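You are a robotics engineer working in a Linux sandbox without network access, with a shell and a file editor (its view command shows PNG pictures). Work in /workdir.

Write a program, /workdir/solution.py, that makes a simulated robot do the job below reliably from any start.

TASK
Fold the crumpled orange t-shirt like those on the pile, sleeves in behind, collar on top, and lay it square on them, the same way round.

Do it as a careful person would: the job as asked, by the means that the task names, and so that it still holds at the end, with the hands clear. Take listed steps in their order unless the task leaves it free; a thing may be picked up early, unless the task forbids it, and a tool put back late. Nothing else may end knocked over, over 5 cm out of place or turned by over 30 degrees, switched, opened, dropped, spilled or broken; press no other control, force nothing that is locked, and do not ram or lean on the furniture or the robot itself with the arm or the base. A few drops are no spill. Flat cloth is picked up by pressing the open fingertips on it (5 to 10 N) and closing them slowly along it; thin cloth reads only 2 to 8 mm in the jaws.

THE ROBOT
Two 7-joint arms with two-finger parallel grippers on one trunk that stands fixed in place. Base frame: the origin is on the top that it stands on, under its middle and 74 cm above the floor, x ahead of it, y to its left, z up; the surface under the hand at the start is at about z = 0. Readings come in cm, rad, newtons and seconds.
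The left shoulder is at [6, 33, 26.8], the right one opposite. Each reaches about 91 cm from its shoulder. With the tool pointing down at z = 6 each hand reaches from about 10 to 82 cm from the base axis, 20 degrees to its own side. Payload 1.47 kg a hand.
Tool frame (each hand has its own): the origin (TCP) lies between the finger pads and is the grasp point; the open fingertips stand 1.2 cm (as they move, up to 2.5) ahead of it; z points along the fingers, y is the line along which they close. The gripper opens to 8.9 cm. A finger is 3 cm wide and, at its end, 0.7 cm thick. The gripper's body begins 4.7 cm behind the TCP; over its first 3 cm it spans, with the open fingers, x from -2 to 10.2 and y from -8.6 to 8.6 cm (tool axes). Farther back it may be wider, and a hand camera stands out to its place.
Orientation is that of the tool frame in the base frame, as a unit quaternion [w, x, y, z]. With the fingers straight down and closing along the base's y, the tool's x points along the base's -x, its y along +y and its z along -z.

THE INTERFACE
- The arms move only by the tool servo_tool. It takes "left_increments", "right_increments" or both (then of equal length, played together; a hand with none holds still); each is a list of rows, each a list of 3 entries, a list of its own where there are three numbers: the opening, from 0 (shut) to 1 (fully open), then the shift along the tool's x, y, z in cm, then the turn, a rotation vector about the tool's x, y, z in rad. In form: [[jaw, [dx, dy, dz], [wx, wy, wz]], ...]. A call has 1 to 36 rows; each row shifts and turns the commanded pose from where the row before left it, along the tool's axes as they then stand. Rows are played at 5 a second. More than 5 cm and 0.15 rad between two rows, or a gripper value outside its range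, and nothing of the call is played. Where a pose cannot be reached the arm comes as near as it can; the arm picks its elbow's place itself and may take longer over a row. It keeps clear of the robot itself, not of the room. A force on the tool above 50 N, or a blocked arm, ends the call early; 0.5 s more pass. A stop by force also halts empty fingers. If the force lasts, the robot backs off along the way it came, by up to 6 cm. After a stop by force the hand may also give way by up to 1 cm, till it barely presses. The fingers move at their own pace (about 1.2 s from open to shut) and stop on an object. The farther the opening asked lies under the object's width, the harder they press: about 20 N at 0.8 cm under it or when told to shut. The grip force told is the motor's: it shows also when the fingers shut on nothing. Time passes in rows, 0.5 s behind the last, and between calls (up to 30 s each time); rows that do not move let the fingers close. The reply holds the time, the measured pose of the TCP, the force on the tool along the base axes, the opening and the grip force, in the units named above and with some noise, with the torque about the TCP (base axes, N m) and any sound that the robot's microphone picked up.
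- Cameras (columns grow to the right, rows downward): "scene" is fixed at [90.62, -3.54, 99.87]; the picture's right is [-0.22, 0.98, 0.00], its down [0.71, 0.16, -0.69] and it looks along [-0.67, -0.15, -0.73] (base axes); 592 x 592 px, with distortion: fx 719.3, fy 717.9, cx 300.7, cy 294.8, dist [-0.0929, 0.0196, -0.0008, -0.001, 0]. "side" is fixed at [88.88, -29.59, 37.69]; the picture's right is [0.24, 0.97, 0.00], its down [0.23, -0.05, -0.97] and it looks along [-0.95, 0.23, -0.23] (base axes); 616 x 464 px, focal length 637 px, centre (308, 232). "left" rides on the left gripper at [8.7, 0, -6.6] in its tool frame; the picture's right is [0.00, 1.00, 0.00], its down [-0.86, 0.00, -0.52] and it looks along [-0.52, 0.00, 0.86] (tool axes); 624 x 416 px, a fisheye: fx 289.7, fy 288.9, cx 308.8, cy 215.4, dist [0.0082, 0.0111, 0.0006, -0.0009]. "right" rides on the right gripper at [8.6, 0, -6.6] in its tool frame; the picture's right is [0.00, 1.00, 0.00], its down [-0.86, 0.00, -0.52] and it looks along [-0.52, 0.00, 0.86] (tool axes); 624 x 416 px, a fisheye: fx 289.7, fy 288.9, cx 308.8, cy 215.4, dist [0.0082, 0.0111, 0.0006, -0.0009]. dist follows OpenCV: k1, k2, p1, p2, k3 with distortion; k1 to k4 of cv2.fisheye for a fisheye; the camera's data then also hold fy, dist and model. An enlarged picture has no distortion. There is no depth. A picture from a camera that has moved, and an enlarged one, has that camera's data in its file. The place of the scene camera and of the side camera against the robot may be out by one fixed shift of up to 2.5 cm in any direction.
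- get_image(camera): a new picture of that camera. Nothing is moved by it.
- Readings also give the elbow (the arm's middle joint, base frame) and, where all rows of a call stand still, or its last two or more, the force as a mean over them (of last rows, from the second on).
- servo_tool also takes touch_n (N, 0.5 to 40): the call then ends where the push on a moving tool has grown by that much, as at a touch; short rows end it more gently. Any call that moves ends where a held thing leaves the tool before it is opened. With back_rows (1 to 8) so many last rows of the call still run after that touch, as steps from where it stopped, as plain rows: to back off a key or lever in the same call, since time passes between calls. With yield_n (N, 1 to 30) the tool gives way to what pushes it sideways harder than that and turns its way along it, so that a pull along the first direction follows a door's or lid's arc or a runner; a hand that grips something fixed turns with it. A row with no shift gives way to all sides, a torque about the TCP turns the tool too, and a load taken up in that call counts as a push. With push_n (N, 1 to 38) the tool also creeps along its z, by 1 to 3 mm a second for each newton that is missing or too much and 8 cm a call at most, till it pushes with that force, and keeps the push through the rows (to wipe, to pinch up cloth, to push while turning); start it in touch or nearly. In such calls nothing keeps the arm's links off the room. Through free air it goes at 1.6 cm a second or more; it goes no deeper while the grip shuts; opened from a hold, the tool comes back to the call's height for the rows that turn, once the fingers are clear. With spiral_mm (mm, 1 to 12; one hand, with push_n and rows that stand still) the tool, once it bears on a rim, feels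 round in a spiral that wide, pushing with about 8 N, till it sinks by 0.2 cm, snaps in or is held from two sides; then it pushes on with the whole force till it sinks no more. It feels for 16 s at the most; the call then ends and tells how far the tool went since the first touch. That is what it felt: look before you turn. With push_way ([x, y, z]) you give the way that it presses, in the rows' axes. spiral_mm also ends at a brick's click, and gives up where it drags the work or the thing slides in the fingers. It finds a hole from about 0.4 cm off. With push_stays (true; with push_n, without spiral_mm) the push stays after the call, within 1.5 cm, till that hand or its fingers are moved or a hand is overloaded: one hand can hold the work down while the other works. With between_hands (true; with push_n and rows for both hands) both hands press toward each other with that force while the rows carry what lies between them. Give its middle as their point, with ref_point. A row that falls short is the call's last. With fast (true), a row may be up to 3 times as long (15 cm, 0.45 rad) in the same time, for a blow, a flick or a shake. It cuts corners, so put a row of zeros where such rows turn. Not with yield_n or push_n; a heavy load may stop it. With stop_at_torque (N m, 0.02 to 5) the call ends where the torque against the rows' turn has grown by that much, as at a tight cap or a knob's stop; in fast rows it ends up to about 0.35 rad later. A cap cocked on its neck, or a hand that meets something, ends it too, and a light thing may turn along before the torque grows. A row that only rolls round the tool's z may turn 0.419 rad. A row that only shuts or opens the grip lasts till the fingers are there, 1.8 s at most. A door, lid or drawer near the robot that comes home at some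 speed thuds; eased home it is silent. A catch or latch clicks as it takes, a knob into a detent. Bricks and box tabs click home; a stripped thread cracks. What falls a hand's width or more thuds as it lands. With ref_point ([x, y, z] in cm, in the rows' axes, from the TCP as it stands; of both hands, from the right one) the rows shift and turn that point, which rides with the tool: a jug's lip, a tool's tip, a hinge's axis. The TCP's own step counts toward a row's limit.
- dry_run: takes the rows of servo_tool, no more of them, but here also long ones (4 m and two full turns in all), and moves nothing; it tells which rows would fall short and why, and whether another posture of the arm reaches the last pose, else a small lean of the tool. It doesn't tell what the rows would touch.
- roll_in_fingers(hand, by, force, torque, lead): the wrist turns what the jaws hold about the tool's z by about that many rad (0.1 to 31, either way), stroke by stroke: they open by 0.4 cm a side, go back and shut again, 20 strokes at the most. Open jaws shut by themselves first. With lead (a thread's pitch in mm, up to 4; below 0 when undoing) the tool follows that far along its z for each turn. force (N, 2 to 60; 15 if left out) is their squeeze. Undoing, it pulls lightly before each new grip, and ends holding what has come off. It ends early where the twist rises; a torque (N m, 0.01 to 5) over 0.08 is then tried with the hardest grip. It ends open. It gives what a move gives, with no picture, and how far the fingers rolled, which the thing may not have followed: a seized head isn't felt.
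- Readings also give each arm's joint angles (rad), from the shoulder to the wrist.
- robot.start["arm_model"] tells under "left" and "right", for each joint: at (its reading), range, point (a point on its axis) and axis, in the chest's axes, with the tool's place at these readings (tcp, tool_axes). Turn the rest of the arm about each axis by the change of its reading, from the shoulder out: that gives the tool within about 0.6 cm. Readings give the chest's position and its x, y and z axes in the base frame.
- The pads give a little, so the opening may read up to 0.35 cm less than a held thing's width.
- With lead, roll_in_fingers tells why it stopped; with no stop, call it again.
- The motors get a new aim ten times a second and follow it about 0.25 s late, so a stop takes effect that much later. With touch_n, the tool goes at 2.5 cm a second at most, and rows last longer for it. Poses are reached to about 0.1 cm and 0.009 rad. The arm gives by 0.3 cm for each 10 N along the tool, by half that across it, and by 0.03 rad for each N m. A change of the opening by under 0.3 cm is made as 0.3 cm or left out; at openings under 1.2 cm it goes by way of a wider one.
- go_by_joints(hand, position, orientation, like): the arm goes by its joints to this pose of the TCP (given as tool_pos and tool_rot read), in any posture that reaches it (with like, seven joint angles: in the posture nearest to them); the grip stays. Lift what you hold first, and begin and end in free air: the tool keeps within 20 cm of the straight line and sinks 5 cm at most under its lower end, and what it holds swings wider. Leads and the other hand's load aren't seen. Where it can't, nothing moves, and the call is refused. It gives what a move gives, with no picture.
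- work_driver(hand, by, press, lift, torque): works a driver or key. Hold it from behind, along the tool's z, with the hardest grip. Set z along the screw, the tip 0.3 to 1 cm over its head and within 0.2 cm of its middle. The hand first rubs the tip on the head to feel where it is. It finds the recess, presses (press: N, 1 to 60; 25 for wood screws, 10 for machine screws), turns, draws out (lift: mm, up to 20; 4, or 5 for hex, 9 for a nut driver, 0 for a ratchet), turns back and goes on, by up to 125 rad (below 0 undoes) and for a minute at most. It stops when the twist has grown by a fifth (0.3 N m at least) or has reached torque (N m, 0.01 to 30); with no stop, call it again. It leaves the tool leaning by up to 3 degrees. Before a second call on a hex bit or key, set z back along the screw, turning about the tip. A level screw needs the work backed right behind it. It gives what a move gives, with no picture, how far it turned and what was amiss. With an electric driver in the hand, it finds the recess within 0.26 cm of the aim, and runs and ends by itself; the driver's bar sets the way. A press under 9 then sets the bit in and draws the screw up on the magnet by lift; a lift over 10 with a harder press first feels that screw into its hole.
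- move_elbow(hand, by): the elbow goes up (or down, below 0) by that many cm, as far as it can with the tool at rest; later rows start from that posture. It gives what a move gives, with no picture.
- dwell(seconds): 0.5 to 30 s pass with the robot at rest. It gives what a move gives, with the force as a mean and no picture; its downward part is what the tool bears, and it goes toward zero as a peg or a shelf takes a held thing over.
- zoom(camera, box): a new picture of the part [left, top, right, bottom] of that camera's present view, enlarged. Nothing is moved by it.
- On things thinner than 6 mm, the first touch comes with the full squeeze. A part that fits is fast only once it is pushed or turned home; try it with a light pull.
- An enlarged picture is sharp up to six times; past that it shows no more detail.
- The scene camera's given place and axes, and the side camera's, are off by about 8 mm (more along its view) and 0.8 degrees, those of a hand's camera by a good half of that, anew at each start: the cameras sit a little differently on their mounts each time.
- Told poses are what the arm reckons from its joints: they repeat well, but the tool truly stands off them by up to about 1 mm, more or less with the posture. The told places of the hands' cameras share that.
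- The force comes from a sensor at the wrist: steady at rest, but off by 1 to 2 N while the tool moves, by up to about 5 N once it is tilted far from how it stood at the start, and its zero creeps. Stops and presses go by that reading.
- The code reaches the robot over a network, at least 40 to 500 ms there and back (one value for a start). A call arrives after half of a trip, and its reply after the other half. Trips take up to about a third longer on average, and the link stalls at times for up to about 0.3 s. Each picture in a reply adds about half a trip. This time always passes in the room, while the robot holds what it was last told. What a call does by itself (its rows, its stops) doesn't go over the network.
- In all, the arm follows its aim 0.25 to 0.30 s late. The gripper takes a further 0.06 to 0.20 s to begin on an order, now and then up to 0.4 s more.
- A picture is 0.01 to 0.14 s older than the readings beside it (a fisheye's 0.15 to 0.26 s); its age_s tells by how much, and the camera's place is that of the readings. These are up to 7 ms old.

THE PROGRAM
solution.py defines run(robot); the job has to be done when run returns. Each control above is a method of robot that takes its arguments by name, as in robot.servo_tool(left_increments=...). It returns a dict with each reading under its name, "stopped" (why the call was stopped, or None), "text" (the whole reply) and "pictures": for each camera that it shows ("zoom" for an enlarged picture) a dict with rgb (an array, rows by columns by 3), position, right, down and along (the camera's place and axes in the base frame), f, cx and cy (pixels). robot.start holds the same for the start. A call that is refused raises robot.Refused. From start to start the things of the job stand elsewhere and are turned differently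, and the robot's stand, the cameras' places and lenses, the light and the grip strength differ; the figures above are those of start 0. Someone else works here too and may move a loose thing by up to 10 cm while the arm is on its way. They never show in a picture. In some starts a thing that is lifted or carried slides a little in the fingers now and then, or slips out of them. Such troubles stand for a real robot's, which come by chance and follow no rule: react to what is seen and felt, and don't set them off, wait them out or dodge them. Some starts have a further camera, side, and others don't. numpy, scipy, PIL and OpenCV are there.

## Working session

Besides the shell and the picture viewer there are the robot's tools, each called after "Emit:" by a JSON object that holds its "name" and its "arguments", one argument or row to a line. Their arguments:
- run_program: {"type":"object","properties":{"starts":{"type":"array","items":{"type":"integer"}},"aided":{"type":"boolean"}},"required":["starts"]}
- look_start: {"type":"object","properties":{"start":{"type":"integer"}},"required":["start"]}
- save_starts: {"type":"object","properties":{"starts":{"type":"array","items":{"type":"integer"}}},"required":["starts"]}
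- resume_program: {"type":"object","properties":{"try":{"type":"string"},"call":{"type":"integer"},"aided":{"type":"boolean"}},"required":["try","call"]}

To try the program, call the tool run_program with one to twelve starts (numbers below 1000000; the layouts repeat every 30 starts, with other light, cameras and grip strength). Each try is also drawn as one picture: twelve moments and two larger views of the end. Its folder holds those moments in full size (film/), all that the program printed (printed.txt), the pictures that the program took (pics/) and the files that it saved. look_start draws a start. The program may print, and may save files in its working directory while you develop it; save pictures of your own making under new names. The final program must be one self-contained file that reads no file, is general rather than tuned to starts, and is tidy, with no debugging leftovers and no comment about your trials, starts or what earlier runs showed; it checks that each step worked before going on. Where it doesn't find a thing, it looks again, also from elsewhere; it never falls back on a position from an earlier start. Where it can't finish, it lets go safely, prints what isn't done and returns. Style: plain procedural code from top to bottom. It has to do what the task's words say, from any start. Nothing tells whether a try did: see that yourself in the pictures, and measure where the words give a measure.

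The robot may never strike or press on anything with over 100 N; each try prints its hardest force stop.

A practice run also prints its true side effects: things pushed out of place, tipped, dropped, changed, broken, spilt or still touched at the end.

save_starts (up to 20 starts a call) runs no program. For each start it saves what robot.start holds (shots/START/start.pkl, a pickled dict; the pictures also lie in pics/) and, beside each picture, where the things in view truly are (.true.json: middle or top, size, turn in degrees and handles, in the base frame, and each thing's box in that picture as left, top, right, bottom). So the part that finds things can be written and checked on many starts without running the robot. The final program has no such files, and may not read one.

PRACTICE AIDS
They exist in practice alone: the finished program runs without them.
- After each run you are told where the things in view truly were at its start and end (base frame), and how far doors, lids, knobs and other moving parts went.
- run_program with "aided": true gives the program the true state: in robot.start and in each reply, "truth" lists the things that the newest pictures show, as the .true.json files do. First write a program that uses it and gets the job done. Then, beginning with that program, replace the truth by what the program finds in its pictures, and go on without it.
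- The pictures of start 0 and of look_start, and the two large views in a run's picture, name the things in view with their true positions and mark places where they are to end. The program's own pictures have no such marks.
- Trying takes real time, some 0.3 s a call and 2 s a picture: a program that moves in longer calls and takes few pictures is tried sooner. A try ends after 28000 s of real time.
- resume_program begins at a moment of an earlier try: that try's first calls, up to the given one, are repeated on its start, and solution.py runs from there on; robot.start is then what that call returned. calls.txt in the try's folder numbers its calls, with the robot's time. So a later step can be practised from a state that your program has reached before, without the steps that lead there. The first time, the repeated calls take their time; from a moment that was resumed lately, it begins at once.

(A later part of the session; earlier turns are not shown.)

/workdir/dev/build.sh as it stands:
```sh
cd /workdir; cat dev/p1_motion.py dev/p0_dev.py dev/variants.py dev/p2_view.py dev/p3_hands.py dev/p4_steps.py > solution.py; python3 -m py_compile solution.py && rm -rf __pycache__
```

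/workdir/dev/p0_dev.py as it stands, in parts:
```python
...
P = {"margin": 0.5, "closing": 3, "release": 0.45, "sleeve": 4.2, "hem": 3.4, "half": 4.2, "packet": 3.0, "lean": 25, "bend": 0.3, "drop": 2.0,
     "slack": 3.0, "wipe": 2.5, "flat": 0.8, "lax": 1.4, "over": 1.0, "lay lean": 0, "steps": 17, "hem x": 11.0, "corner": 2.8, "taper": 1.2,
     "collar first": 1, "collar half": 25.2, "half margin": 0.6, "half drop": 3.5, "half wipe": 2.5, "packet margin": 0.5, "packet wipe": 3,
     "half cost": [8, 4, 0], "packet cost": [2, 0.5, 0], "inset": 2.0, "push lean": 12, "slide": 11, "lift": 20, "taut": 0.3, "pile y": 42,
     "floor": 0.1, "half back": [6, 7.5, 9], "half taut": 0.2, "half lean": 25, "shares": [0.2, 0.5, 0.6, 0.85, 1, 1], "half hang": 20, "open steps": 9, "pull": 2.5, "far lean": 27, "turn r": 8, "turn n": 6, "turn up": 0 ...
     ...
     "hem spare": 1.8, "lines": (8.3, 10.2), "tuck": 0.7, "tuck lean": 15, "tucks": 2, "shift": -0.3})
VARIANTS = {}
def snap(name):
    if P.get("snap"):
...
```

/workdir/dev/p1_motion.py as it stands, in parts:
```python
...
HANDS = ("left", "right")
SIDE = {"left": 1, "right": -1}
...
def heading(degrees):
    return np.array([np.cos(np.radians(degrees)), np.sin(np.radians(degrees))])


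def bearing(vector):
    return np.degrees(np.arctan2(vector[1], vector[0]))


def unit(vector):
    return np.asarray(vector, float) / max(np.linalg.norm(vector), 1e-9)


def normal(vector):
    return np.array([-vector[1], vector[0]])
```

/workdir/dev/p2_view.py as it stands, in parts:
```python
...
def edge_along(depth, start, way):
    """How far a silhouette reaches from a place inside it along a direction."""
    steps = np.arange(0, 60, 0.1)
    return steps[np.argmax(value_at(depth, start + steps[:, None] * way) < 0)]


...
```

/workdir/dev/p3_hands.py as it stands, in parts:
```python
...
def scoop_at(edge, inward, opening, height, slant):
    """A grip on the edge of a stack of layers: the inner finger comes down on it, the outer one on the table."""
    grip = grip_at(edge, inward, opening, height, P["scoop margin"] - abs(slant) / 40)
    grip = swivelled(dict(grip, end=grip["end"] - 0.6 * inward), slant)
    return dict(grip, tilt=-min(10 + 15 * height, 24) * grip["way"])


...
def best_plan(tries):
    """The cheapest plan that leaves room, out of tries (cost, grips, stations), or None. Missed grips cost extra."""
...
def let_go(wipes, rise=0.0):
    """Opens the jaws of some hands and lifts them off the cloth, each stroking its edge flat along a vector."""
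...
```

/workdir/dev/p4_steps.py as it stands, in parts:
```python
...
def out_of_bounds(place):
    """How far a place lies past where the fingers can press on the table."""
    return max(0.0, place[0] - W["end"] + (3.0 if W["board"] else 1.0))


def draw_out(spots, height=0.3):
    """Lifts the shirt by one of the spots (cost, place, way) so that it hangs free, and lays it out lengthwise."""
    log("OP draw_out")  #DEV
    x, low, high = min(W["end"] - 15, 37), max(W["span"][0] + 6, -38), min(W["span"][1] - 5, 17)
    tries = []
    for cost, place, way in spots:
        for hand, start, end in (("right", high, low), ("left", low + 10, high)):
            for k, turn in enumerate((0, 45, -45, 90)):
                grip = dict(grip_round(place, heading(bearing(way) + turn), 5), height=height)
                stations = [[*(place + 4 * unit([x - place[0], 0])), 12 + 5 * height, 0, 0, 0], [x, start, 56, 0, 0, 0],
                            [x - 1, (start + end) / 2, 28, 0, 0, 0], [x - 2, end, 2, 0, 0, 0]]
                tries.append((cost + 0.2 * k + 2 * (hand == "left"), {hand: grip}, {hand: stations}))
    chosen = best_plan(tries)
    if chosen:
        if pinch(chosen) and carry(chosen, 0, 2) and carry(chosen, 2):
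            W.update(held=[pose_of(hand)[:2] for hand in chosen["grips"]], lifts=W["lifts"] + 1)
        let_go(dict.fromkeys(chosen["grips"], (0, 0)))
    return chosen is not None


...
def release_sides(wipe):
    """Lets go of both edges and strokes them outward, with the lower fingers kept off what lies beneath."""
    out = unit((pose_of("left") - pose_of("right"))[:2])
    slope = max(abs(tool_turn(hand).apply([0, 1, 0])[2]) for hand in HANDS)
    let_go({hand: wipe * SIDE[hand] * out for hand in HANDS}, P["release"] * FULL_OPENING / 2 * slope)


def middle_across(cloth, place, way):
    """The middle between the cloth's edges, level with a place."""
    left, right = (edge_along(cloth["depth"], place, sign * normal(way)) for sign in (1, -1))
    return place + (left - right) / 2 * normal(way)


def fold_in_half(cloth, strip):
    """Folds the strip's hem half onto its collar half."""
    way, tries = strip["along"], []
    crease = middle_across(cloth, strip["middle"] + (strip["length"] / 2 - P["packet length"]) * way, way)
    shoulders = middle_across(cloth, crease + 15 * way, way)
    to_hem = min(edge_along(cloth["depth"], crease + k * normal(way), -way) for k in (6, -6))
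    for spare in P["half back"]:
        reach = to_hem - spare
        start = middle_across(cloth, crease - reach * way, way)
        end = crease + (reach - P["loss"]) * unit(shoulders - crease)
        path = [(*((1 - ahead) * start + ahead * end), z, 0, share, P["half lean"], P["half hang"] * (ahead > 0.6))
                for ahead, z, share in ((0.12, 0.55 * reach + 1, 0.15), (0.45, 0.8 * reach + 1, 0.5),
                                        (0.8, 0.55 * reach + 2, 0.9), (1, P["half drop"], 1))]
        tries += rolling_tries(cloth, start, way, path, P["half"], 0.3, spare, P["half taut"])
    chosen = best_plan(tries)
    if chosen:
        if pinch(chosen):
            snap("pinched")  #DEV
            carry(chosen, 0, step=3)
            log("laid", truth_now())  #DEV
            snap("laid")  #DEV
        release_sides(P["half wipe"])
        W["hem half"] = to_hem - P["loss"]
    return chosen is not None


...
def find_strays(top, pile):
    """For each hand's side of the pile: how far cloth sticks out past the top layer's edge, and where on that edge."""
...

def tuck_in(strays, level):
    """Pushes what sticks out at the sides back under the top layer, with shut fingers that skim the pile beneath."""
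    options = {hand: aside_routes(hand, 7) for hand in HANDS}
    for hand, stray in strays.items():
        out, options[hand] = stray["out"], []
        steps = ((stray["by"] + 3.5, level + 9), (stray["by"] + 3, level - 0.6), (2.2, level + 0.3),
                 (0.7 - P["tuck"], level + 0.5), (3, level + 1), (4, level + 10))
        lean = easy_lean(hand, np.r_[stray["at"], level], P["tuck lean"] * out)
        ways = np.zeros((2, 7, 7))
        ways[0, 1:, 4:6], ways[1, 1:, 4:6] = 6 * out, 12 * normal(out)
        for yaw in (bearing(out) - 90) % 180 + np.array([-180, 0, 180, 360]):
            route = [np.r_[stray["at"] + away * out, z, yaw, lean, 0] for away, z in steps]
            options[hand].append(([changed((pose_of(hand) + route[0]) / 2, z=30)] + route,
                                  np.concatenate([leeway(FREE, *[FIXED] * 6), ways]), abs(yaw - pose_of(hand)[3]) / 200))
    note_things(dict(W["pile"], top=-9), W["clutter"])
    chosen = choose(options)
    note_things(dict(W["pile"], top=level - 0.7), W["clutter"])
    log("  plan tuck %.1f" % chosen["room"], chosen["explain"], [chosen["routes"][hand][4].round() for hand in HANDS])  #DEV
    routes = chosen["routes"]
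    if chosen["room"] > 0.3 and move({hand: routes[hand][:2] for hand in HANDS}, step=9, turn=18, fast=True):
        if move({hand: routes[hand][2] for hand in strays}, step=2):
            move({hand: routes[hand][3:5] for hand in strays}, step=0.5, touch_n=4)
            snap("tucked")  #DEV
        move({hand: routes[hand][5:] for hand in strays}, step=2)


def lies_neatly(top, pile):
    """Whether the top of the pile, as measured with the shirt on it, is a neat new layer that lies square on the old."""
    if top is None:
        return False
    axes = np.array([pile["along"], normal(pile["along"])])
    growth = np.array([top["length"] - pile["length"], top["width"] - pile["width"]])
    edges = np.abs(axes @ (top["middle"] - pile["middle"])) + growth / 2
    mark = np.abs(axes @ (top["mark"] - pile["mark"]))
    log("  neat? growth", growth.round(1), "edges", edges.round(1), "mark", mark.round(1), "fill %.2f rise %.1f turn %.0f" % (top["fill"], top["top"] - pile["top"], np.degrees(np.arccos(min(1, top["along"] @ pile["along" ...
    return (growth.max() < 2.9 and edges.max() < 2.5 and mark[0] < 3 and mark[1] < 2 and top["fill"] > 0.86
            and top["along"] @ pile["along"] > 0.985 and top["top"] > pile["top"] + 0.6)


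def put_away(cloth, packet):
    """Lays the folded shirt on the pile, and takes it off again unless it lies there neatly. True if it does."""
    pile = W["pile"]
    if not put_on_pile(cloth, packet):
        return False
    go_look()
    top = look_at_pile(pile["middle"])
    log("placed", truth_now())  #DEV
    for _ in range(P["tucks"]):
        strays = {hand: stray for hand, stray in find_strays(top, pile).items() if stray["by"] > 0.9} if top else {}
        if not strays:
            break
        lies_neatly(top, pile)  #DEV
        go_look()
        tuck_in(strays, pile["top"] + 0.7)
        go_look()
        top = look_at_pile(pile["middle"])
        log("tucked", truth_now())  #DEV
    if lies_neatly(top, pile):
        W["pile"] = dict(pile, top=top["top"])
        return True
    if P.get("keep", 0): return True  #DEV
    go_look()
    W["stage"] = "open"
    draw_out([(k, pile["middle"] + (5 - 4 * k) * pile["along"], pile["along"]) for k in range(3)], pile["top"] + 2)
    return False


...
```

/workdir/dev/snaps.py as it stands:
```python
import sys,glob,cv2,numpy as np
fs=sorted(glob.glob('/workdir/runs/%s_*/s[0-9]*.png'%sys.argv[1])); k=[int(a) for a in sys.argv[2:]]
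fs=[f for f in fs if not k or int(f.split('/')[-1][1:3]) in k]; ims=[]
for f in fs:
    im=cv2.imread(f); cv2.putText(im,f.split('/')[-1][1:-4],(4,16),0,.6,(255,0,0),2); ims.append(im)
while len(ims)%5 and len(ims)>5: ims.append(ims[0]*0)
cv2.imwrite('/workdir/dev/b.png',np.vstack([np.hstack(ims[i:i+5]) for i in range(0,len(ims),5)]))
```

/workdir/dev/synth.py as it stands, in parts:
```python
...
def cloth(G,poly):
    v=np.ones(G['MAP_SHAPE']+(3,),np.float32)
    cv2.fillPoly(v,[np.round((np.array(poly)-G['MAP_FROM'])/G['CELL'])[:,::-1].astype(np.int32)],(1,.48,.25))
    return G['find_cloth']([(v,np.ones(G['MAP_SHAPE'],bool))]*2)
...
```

View /workdir/dev/a.png

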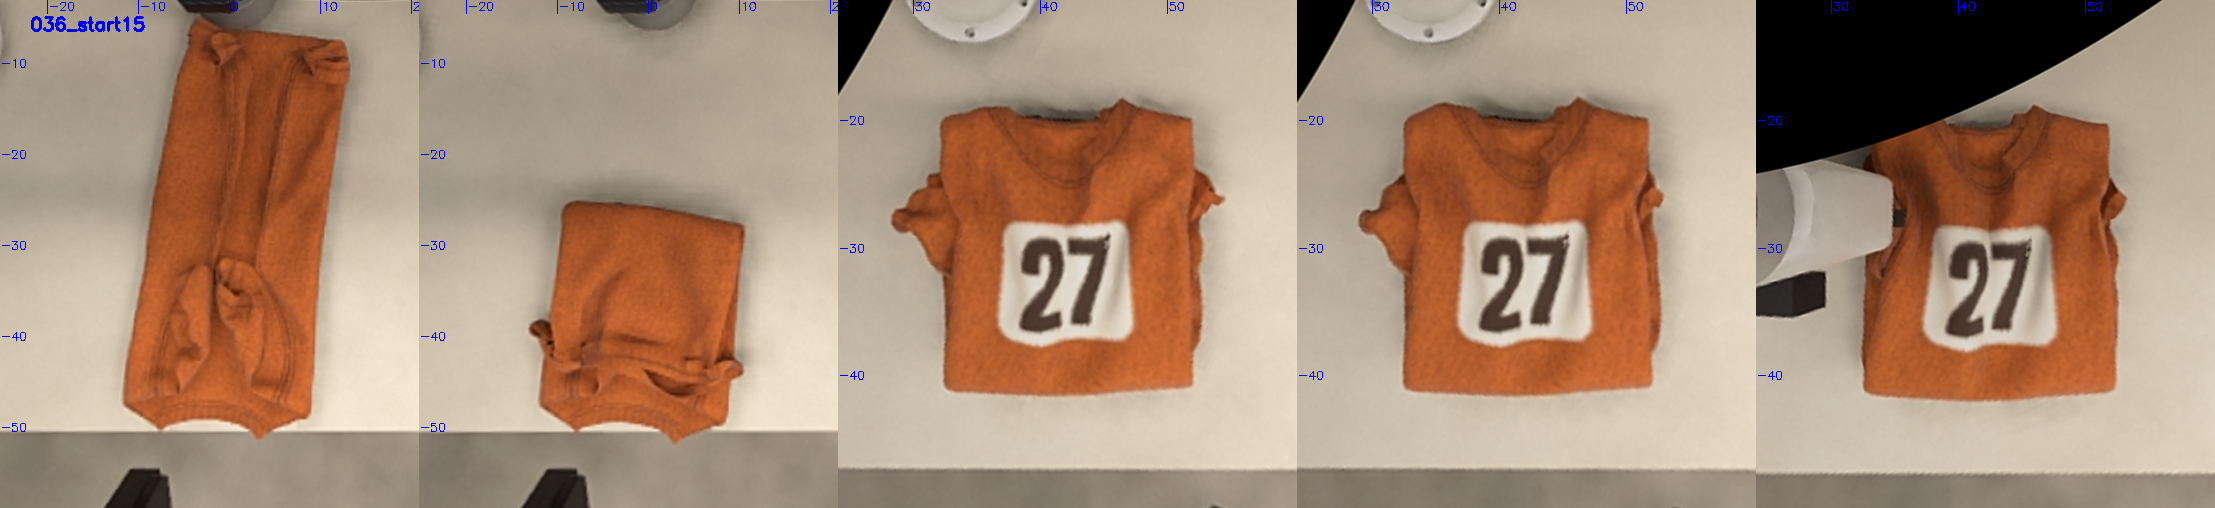

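```bash
cd /workdir; python3 dev/snaps.py 036 2 4 5 6 7 8 9 10 11 12; sed -n '/297.6.*strays/,/321.1/p' runs/036_start15/log.txt | cut -c1-200 | head -12
```

```text
[297.6  737]   strays {'left': (np.float64(2.0), [26.0, 52.2]), 'right': (np.float64(3.5), [27.5, 32.2])}
[297.6  737]   neat? growth [-0.8  5. ] edges [-0.1  3.2] mark [2.1 0.4] fill 0.76 rise 4.0 turn 1
[297.6  737]   back 5.0 it0 bend 0.0 
[299.4  738]     l [35.9, 14.9, 43.6, -0.1, 15.5, -0.1] g8.88 F[-0.1, 0.0, 0.4] q[0.49, -0.1, -0.04, 1.45, 0.12, 2.04, -2.65] r [36.0, -15.0, 43.5, 359.7, 15.9, -0.3] g8.84 F[0.0, 0.3, -0.5] q[0.41, -
[299.4  739]   plan tuck 3.4 it0 bend 0.0  [array([ 26.,  52.,   4., 180.,   0.,  15.,   0.]), array([ 28.,  32.,   4., 360.,  -0., -15.,   0.])]
[302.7  741]     l [25.7, 57.9, 12.7, 180.2, 0.3, 15.1] g0.00 F[0.4, -0.2, -0.6] q[-0.49, -0.25, -0.5, 2.48, 0.03, 1.1, -0.97] r [27.2, 25.2, 12.6, 360.2, 0.5, -14.8] g0.00 F[0.4, 0.4, -0.3] q[0.88, 0
[305.1  744]     l [26.2, 57.1, 3.3, 180.1, 0.1, 14.9] g0.00 F[0.3, 0.0, -0.3] q[-0.44, -0.01, -0.52, 2.59, 0.2, 0.79, -1.12] r [27.6, 25.7, 3.2, 359.7, -0.4, -15.1] g0.00 F[0.3, 0.2, -0.2] q[0.92, 0.
[308.5  758]     l [25.9, 52.2, 4.2, 180.1, 0.1, 14.9] g0.00 F[0.3, 0.2, -0.5] q[-0.43, -0.18, -0.47, 2.73, 0.11, 0.78, -0.97] r [27.4, 32.2, 4.2, 360.0, 0.2, -14.7] g0.00 F[0.5, -0.2, -0.2] q[1.0, 0.
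[310.9  772]     l [26.0, 56.4, 13.8, 179.7, -0.2, 15.2] g0.00 F[0.3, 0.1, -0.6] q[-0.48, -0.31, -0.48, 2.5, 0.02, 1.13, -0.94] r [27.6, 28.3, 13.8, 360.0, -0.3, -15.1] g0.00 F[0.4, 0.1, -0.3] q[0.93,
[310.9  772]   back 3.4 it0 bend 0.0 
[314.4  774]     l [36.1, 14.9, 43.5, -0.0, 16.1, -0.1] g8.84 F[-0.4, 0.2, 0.3] q[0.52, -0.09, -0.07, 1.45, 0.13, 2.04, -2.66] r [36.2, -15.0, 43.3, 360.2, 16.3, -0.1] g8.88 F[0.2, 0.6, -0.3] q[0.37, 
[314.4  774]   pile look 5.0 it0 bend 0.0  [28. 50. 37. 60.  8. 14.  1.]
```

View /workdir/dev/b.png

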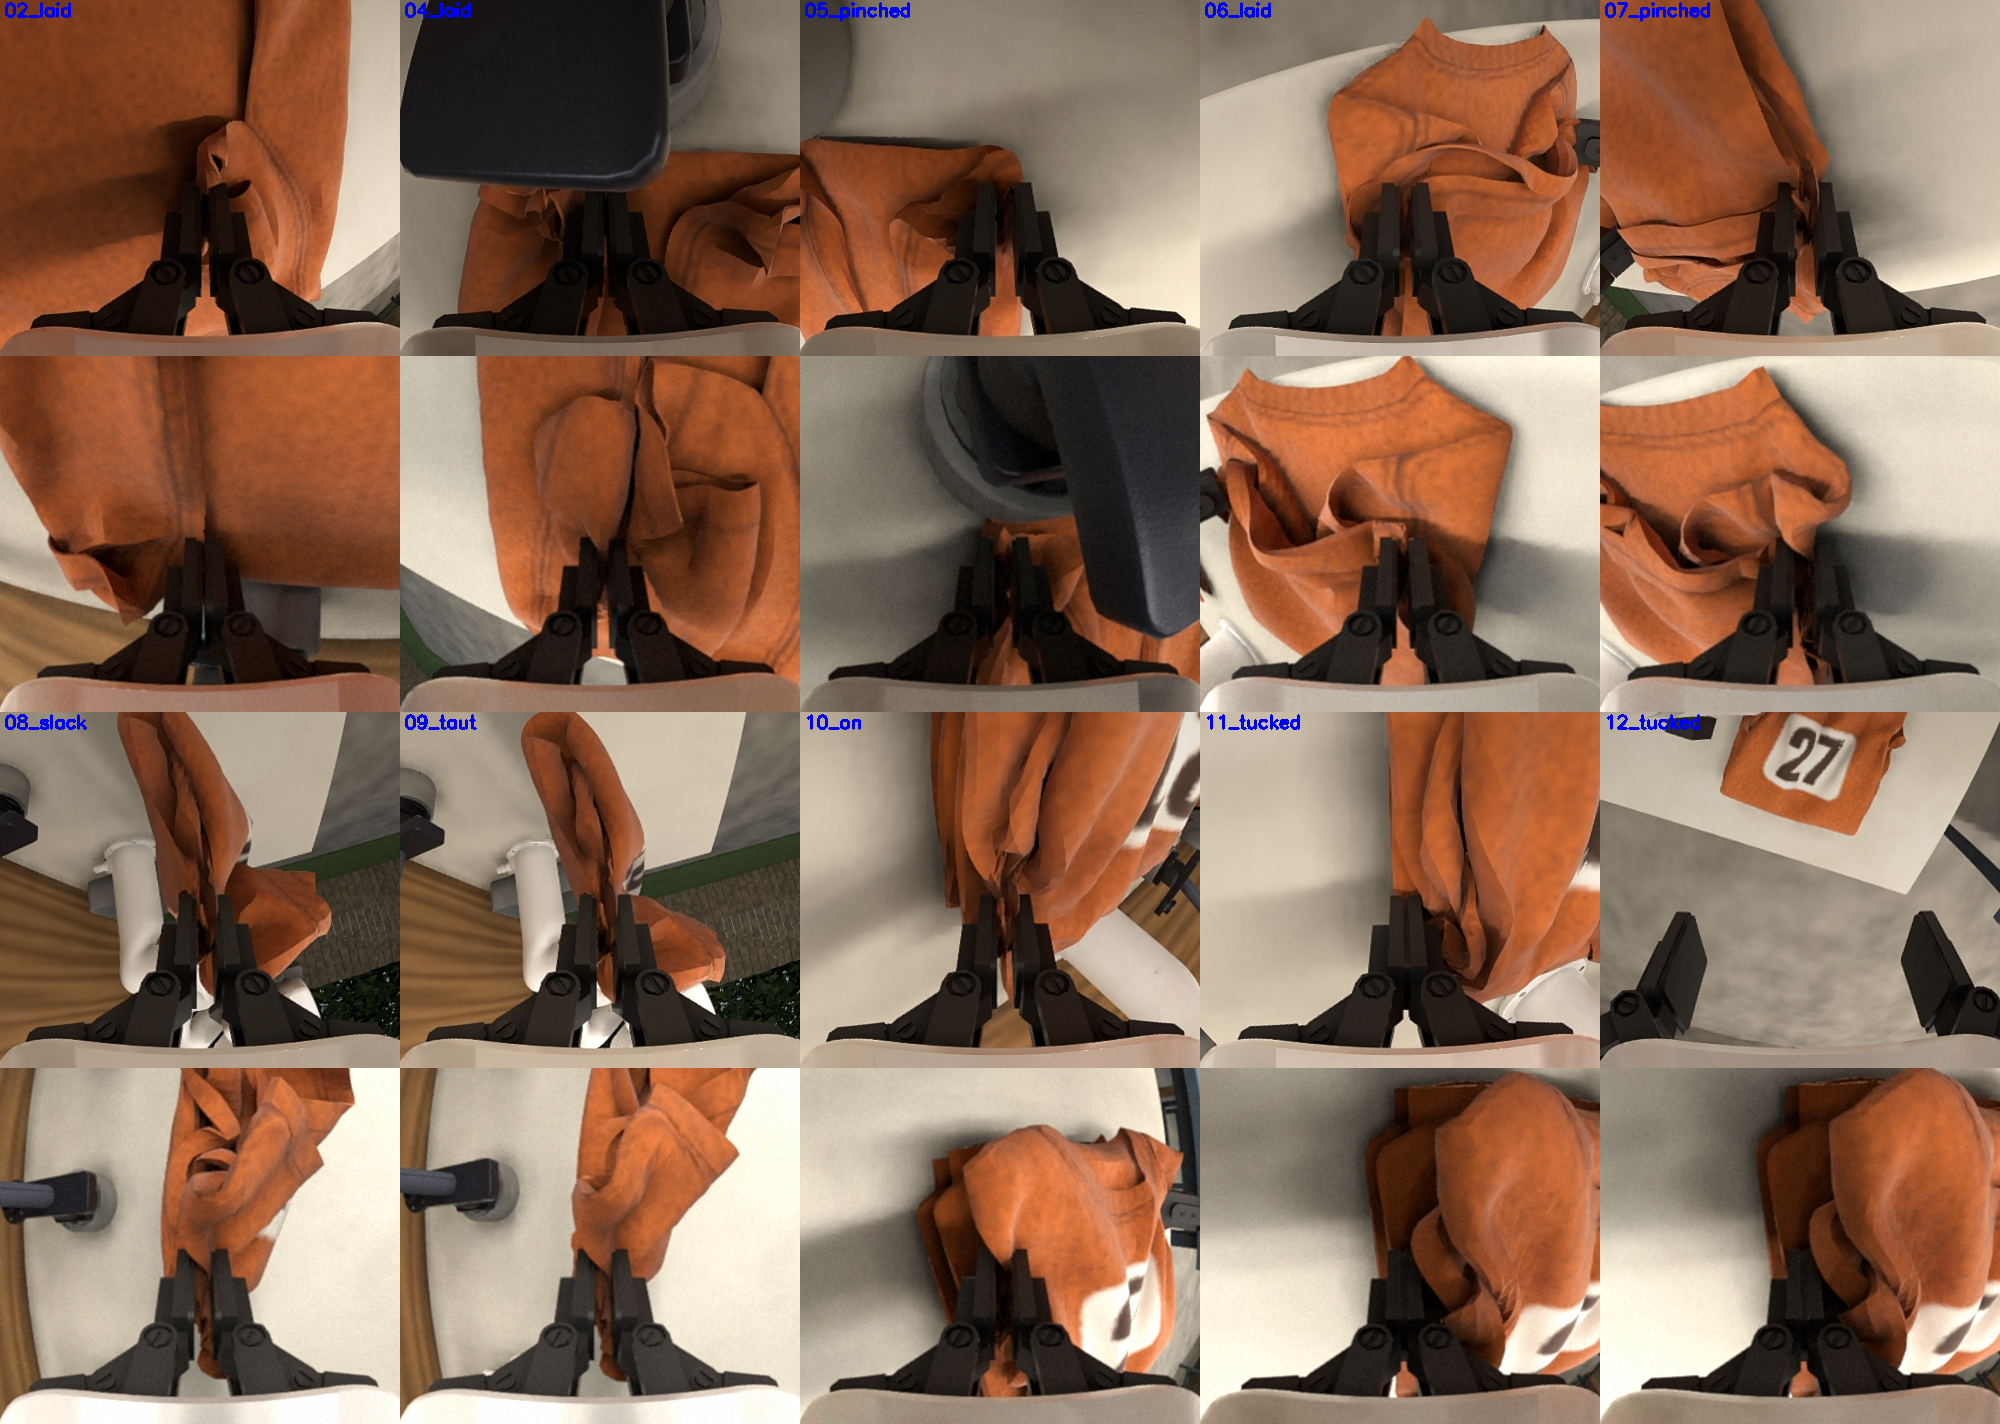

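```bash
cd /workdir; cp dev/p4_steps.py dev/p4_036.py; python3 - <<'E'
p='dev/p4_steps.py'; s=open(p).read()
# drop the tuck
a=s.index('def tuck_in('); b=s.index('def lies_neatly(')
s=s[:a]+s[b:]
a=s.index('    for _ in range(P["tucks"]):'); b=s.index('    if lies_neatly(top, pile):')
s=s[:a]+'    top and find_strays(top, pile)  #DEV\n'+s[b:]
a=s.index('    for spare in P["half back"]:'); b=s.index('    chosen = best_plan(tries)',a)
s=s[:a]+'''    middle, onward = middle_across(cloth, crease - (to_hem - 3) * way, way), unit(shoulders - crease)
    for cost, slant in P["end slants"]:
        grips, stations = {}, {}
        for hand in HANDS:
            sign = SIDE[hand] * np.sign(way[0])
            out = sign * normal(way)
            inside = middle + (edge_along(cloth["depth"], middle, out) - P["end inset"] + P["end out"] * slant) * out
            edge = inside - edge_along(cloth["depth"], inside, -way) * way
            grip = grips[hand] = scoop_at(edge, way, P["half"], 0.3, -sign * slant)
            grip["tilt"] = -P["end tilt"] * grip["way"]
            reach = (crease - grip["end"]) @ way
            end = crease + (reach - P["loss"]) * onward + ((grip["end"] - middle) @ out + P["half taut"] / 2) * sign * normal(onward)
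            lean = P["half lean"] * heading(bearing(way) + sign * slant)
            stations[hand] = [[*((1 - ahead) * grip["end"] + ahead * end), z, share * P["end roll"] * sign * slant, *(max(ahead, 0.5) * lean)]
                              for ahead, z, share in ((0.12, 0.55 * reach + 1, 0.15), (0.45, 0.8 * reach + 1, 0.5),
                                                      (0.8, 0.55 * reach + 2, 0.9), (1, P["half drop"], 1))]
        tries.append((cost + 5 * max(out_of_bounds(grip["start"]) for grip in grips.values()), grips, stations))
'''+s[b:]
s=s.replace('''        release_sides(P["half wipe"])
''','''        let_go(dict.fromkeys(HANDS, P["half wipe"] * onward))
''')
open(p,'w').write(s)
p='dev/p0_dev.py'; s=open(p).read()
s=s.replace('VARIANTS = {}\n','''P.update({"end slants": [(0, 30), (1, 45), (3, 58)], "end inset": 2.4, "end out": 0.03, "end tilt": 8, "end roll": 2, "half": 3.2, "half wipe": 2.0, "half taut": 0, "lines": (9.0, 9.9), "scoop": 3.4})
VARIANTS = {}
''')
open(p,'w').write(s)
E
echo 'P.update({})' > dev/variants.py; sh dev/build.sh; python3 dev/synth.py h A42 A32 B53 B58 B63 2>&1 | cut -c1-190
```

```text
A42 (np.float64(-45.0), np.float64(30.5))
  hem [5.7 0. ] along [1. 0.]
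        plan ['left', 'right'] room -1.4 cost 11.6 it4 bend 26.6 Ljoints 0.5@2 Lself 0.8@3 Lmast 0.6@3 Lwalls -0.5@5 Rjoints -0.1@3 Rself -0.7@3 Rmast -1.4@3 = 1.9@5 tilts [19, 10]
        plan ['left', 'right'] room -1.4 cost 11.8 it3 bend 18.8 Ljoints 0.6@3 Lself 0.9@3 Lmast 0.2@2 Rjoints 0.4@3 Rself -0.2@3 Rmast -1.4@2 = 2.1@0 tilts [15, 7]
        plan ['left', 'right'] room -0.0 cost 10.7 it4 bend 15.0 Ljoints 0.7@3 Lself 1.2@3 Lmast 1.1@2 Lwalls 0.0@5 Rjoints 0.4@3 Rself -0.0@3 Rmast 0.0@2 tilts [14, 6]
   half0 False open cpu 7.9 sim 1.3 miss 0.0 q6 2.04 q3 0.0
        plan ['left', 'right'] room 0.0 cost 8.5 it7 bend 24.6 Ljoints 0.7@2 Lself 1.9@2 Rjoints 0.6@3 Rself 0.1@3 Rmast 0.0@3 = 1.7@0 tilts [21, 8]
        plan ['left', 'right'] room -0.9 cost 10.0 it2 bend 10.1 Ljoints 1.5@3 Lself 1.9@3 Lmast -0.3@3 Lwalls 0.5@4 Rjoints 1.1@3 Rself -0.1@3 Rmast -0.9@2 Rwalls 0.4@1 = 1.3@5 tilts [7, 5]
        plan ['left', 'right'] room -0.2 cost 10.1 it2 bend 6.7 Ljoints 1.4@3 Lself 2.0@3 Lmast 0.6@2 Lwalls 0.9@4 Rjoints 1.0@3 Rself -0.2@3 Rmast 0.5@2 Rwalls 1.0@1 = 1.5@5 tilts [8, 8]
   half3 False open cpu 7.8 sim 1.3 miss 0.0 q6 2.04 q3 0.0
A32 (np.float64(-45.0), np.float64(20.5))
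  hem [ 5.7 -1.3] along [ 1.   -0.08]
        plan ['left', 'right'] room -3.1 cost 13.2 it2 bend 9.1 Ljoints 2.0@4 Lmast -0.7@3 Lwalls 0.1@1 Rjoints 2.2@3 Rself -2.3@3 Rmast -3.1@3 Rwalls -1.4@1 = -0.5@0 tilts [15, 0]
        plan ['left', 'right'] room -1.2 cost 12.2 it8 bend 28.0 Ljoints 1.8@3 Rjoints -0.4@3 Rself -0.6@3 Rmast -1.2@2 tilts [31, 4]
        plan ['left', 'right'] room -0.2 cost 11.6 it6 bend 19.1 Lwalls 1.2@4 Rjoints 1.3@3 Rself -0.2@3 Rmast -0.2@2 tilts [29, 5]
   half0 False open cpu 8.5 sim 1.3 miss 0.0 q6 2.04 q3 0.1
        plan ['left', 'right'] room -0.9 cost 10.2 it5 bend 22.1 Rjoints 0.4@3 Rself -0.0@3 Rmast -0.9@3 Rwalls 1.9@5 tilts [26, 2]
        plan ['left', 'right'] room -0.6 cost 9.7 it6 bend 14.5 Rjoints -0.4@3 Rself -0.3@3 Rmast -0.6@2 Rwalls 1.9@1 tilts [24, 3]
        plan ['left', 'right'] room -0.4 cost 11.2 it4 bend 13.7 Lwalls 1.9@4 Rjoints -0.2@3 Rself -0.4@3 Rmast -0.2@2 tilts [23, 0]
   half3 False open cpu 8.3 sim 1.3 miss 0.0 q6 2.04 q3 0.1
B53 (np.float64(-45.0), np.float64(22.45))
  hem [52.  -3.1] along [-1.  0.]
        plan ['left', 'right'] room -1.0 cost 10.1 it1 bend 1.3 Ljoints 1.5@2 Lwalls -0.9@3 Rjoints 2.0@2 Rwalls -1.0@1 tilts [20, 20]
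        plan ['left', 'right'] room 0.6 cost 11.5 it8 bend 11.6 Lwalls 1.2@2 Rself 1.6@7 Rwalls 0.6@2 = 1.9@7 tilts [37, 27]
        plan ['left', 'right'] room -1.3 cost 18.8 it3 bend 7.0 Ljoints 0.7@2 Lwalls -0.1@3 Rjoints -1.3@2 Rwalls 1.1@3 = 0.1@0 tilts [20, 27]
   half0 True open cpu 9.4 sim 22.3 miss 0.2 q6 0.22 q3 2.2
        plan ['left', 'right'] room 2.6 cost 2.7 it7 bend 14.1  tilts [26, 29]
        plan ['left', 'right'] room 1.5 cost 5.1 it4 bend 5.0 Ljoints 1.9@2 Rjoints 1.8@2 Rself 1.5@7 Rwalls 1.9@3 tilts [14, 12]
   half3 True open cpu 4.5 sim 22.9 miss 0.0 q6 0.31 q3 2.0
B58 (np.float64(-40.5), np.float64(26.2))
  hem [54.8  0. ] along [-1.  0.]
        plan ['left', 'right'] room 1.9 cost 4.1 it5 bend 16.0 Lwalls 1.9@2 Rwalls 1.9@2 tilts [36, 36]
        plan ['left', 'right'] room 1.5 cost 4.7 it1 bend 1.1 Ljoints 1.7@2 Lwalls 1.7@3 Rjoints 1.5@2 Rwalls 1.6@3 tilts [19, 18]
   half0 True open cpu 4.2 sim 20.5 miss 0.0 q6 0.27 q3 1.0
        plan ['left', 'right'] room 2.4 cost 1.4 it0 bend 0.0  tilts [7, 7]
   half3 True open cpu 0.8 sim 22.3 miss 0.0 q6 0.44 q3 1.2
B63 (np.float64(-45.0), np.float64(21.2))
  hem [59.  -4.3] along [-1.  0.]
        plan ['left', 'right'] room 2.2 cost 2.7 it7 bend 7.2  tilts [23, 29]
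        plan ['left', 'right'] room 2.4 cost 2.7 it1 bend 1.4  tilts [18, 18]
   half0 True open cpu 2.2 sim 22.3 miss 0.0 q6 0.26 q3 1.4
        plan ['left', 'right'] room 2.7 cost 0.8 it2 bend 0.4  tilts [4, 4]
   half3 True open cpu 1.1 sim 22.3 miss 0.0 q6 0.31 q3 1.2
```

```bash
cd /workdir; ls; wc -l dev/*.py; cat dev/p0_dev.py; cat dev/variants.py
```

```text
dev
pics
runs
shots
solution.py
start0
     7 dev/a.py
    14 dev/big.py
    24 dev/bk.py
    28 dev/cam.py
    18 dev/data.py
    21 dev/e1.py
    43 dev/e2.py
   176 dev/e3.py
    18 dev/end.py
    20 dev/ex.py
    36 dev/fake.py
    15 dev/kin.py
   123 dev/lib0.py
    11 dev/lk.py
    18 dev/mont.py
    45 dev/off.py
    89 dev/p0_dev.py
   288 dev/p1_motion.py
   233 dev/p2_029.py
   217 dev/p2_old.py
   253 dev/p2_view.py
   242 dev/p3_029.py
   244 dev/p3_030.py
   244 dev/p3_hands.py
   185 dev/p3_old.py
   539 dev/p4_029.py
   556 dev/p4_030.py
   632 dev/p4_036.py
   464 dev/p4_foldhold.py
   363 dev/p4_old.py
   500 dev/p4_spread.py
   606 dev/p4_steps.py
    18 dev/replay.py
    16 dev/rows.py
    14 dev/scan.py
    14 dev/sheet.py
     7 dev/snaps.py
     6 dev/state.py
    22 dev/sum.py
    64 dev/synth.py
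     7 dev/t.py
    15 dev/tr.py
     1 dev/variants.py
    46 dev/x1.py
  6502 total
import time as _time
_T0 = _time.time()
P = {"margin": 0.5, "closing": 3, "release": 0.45, "sleeve": 4.2, "hem": 3.4, "half": 4.2, "packet": 3.0, "lean": 25, "bend": 0.3, "drop": 2.0,
     "slack": 3.0, "wipe": 2.5, "flat": 0.8, "lax": 1.4, "over": 1.0, "lay lean": 0, "steps": 17, "hem x": 11.0, "corner": 2.8, "taper": 1.2,
     "collar first": 1, "collar half": 25.2, "half margin": 0.6, "half drop": 3.5, "half wipe": 2.5, "packet margin": 0.5, "packet wipe": 3,
     "half cost": [8, 4, 0], "packet cost": [2, 0.5, 0], "inset": 2.0, "push lean": 12, "slide": 11, "lift": 20, "taut": 0.3, "pile y": 42,
     "floor": 0.1, "half back": [6, 7.5, 9], "half taut": 0.2, "half lean": 25, "shares": [0.2, 0.5, 0.6, 0.85, 1, 1], "half hang": 20, "open steps": 9, "pull": 2.5, "far lean": 27, "turn r": 8, "turn n": 6, "turn up": 0.15, "hem spare": 3.9, "free": 15.8, "scoop": 4.6, "scoop margin": -0.6, "hang lean": 30}
P.update({"hem x": 8.7, "top x": 7.0, "top z": 45, "hem z": 2, "slant": 25, "packet length": 22.8, "half back": [4, 5.5, 7], "loss": 1.0, "half": 3.6, "half drop": 3.2, "half hang": 15,
     "half lean": 28, "hem spare": 3.3, "collar spare": 6, "shift": 0.0, "over": 1.2, "pile lean": 40, "pile hang": 15, "scoop": 4.4, "sink": 2.5, "grip end": 1, "kind": "edge", "corner": 2.0, "sleeve": 2.6, "lines": (8.4, 9.7), "short": 0.7, "sleeve inset": 1.3, "corner inset": 0.9, "hem wipe": 0.6, "crease spare": 4.2, "pile y": 33, "steps": 15})
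P.update({"widest": 20, "tension": 2.5, "half": 2.8, "half back": [2.2, 3, 4, 5.5, 7], "half taut": 0.5, "half wipe": 0.3, "packet length": 25.0, "packet wipe": 1, "scoop": 4.0,
     "hem spare": 1.8, "lines": (8.3, 10.2), "tuck": 0.7, "tuck lean": 15, "tucks": 2, "shift": -0.3})
P.update({"end slants": [(0, 30), (1, 45), (3, 58)], "end inset": 2.4, "end out": 0.03, "end tilt": 8, "end roll": 2, "half": 3.2, "half wipe": 2.0, "half taut": 0, "lines": (9.0, 9.9), "scoop": 3.4})
VARIANTS = {}
def snap(name):
    if P.get("snap"):
        ims = [take_picture(hand)["rgb"][60:416, 112:512] for hand in HANDS]
        W["snaps"] = W.get("snaps", 0) + 1
        cv2.imwrite("s%02d_%s.png" % (W["snaps"], name), np.vstack(ims)[:, :, ::-1])
def log(*a):
    with open("log.txt", "a") as f:
        print("[%5.1f %4.0f]" % (W["now"]["time"], _time.time() - _T0), *a, file=f)
def note_reply(paths=None):
    n = W["now"]
    log("   ", *["%s %s g%.2f F%s q%s" % (h[0], np.round(pose_of(h)[:6], 1).tolist(), n[h + "_finger_gap"], n[h + "_ft_force"], np.round(joints(h), 2).tolist()) for h in (paths or HANDS)])
    for l in n["text"].split("\n"):
        if "reach" in l or "stopp" in l or "sound" in l or "heard" in l:
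            log("    !!", l[:150])
def truth():
    for t in W.get("truth") or []:
        if t["name"] == "orange t-shirt":
            return {k: t.get(k) for k in ("own_corners", "neck", "top_z", "lies_open", "centre")}
def truth_now():
    if not W["robot"].start.get("truth") or not P.get("peek", 1):
        return ""
    take_picture("scene")
    return truth()
def keep(name, image):
    W["kept"] = W.get("kept", 0) + 1
    cv2.imwrite("v%02d_%s.png" % (W["kept"], name), image[:, :, ::-1] if image.ndim == 3 else image)
def show(view, near=None):
    im = np.ascontiguousarray((np.clip(view, 0, 1.3) * 190).astype(np.uint8))
    if near is None:
        return im
    r, c = ((near - MAP_FROM) / CELL).astype(int) + 100
    return cv2.resize(np.pad(im, ((100, 100), (100, 100), (0, 0)))[r - 80:r + 80, c - 80:c + 80], (250, 250), interpolation=cv2.INTER_CUBIC)
def dev_look(views, cloth):
    import pickle
    im = show((views[0][0] + views[1][0]) / 2)[100:350, 165:455].copy()
    box = box_of(cloth["mask"]) if cloth else {}
    if cloth:
        cv2.putText(im, "a%d p%d %.1fx%.1f f%.2f" % (cloth["area"], cloth["print"], box["width"], box["length"], box["fill"]), (3, 244), 0, 0.45, (0, 0, 200), 1)
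    keep(W["stage"].replace(" ", "_"), im)
    log("LOOK", W["kept"], W["stage"].replace(" ", "_"), "area %d print %d call %d" % (cloth["area"] if cloth else 0, cloth["print"] if cloth else 0, W["robot"].calls), {k: np.round(v, 2).tolist() for k, v in box.items()}, truth())
    pickle.dump(dict({k: v for k, v in W.items() if k not in ("robot", "now", "truth")}, call=W["robot"].calls), open("state%02d.pkl" % W["kept"], "wb"), protocol=2)
def dev_end():
    if P.get("end look", 1):
        views = [top_view(take_picture(hand), 0.5) for hand in HANDS]
        dev_look(views, find_cloth(views))
class Counting:
    def __init__(s, robot, calls=0):
        s.robot, s.calls, s.start, s.Refused = robot, calls, robot.start, robot.Refused
    def __getattr__(s, name):
        def call(**k):
            r = getattr(s.robot, name)(**k)
            s.calls += 1
            return r
        return call
STATE = None
def dev_setup(robot):
    import pickle, base64
    if STATE:
        W.update(pickle.loads(base64.b64decode(STATE)))
        W.update(robot=Counting(robot, W.get("call", 0)), now=robot.start, kept=0)
        P.update(RESUME)
        if "claim" in P:
            import os
            for k, v in enumerate(P["claim"]):
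                try:
                    os.close(os.open("/tmp/claim_%s_%d" % (P["tag"], k), os.O_CREAT | os.O_EXCL)); P.update(v); log("claimed", k, v); break
                except OSError as e:
                    log("claim", k, e)
        if "by time" in P:
            P.update(P["by time"][min(P["by time"], key=lambda t: abs(t - robot.start["time"]))])
            log("P", {k: v for k, v in P.items() if k != "by time"})
        return True
    p = np.array(robot.start["left_tool_pos"] + robot.start["right_tool_pos"])
    W["sid"] = int(np.argmin(np.linalg.norm(np.array(IDS) - p, axis=1)))
    P.update(VARIANTS.get(W["sid"], {}))
IDS = [[38.83, 5.23, 32.39, 40.5, -36.6, 28.96], [46.22, 2.26, 30.47, 34.26, -31.12, 35.69], [38.93, 4.39, 30.16, 45.87, -43.17, 28.98], [46.25, -1.87, 35.98, 42.48, -34.94, 30.66], [38.79, -5.26, 29.04, 41.56, -47.56, 34.35], [38.46, -7.33, 33.71, 40.67, -44.2, 28.57], [39.06, -2.67, 35.45, 37.1, -43.67, 30.26], [49.11, 1.58, 31.29, 42.64, -45.25, 32.78], [53.83, -2.22, 26.16, 42.32, -48.48, 32.9], [38.71, -5.88, 31.0, 37.78, -51.77, 35.28], [48.85, 3.41, 26.74, 44.14, -46.5, 28.18], [31.95, -2.87, 36.68, 40.65, -49.55, 29.57], [38.54, -6.91, 34.78, 41.8, -48.52, 27.9], [41.72, 20.03, 31.31, 36.69, -13.68, 36.27], [36.5, 14.16, 36.08, 42.66, -17.89, 27.89], [35.49, 16.52, 33.05, 36.28, -14.76, 32.55], [46.66, 20.85, 26.18, 42.69, -17.97, 27.01], [46.27, -1.86, 35.39, 34.18, -45.37, 34.69], [46.24, -2.01, 32.89, 40.37, -51.8, 31.95], [38.88, -4.73, 29.6, 41.49, -48.83, 29.57], [46.3, -1.92, 28.72, 31.49, -46.46, 28.82], [39.01, 3.44, 31.14, 36.56, -28.33, 35.58], [45.57, -8.14, 25.97, 33.25, -51.33, 36.75], [38.94, 4.31, 32.47, 45.03, -36.76, 27.5], [42.98, 17.11, 29.65, 44.12, -13.74, 27.5], [31.79, -3.89, 36.65, 38.27, -51.37, 35.12], [40.07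, 23.19, 33.9, 41.42, -20.65, 31.22], [46.26, 2.81, 35.17, 38.05, -37.48, 30.49], [46.17, 3.2, 26.36, 33.98, -31.4, 35.17], [42.58, 18.07, 30.44, 37.66, -10.65, 36.11]]
P.update({})
```

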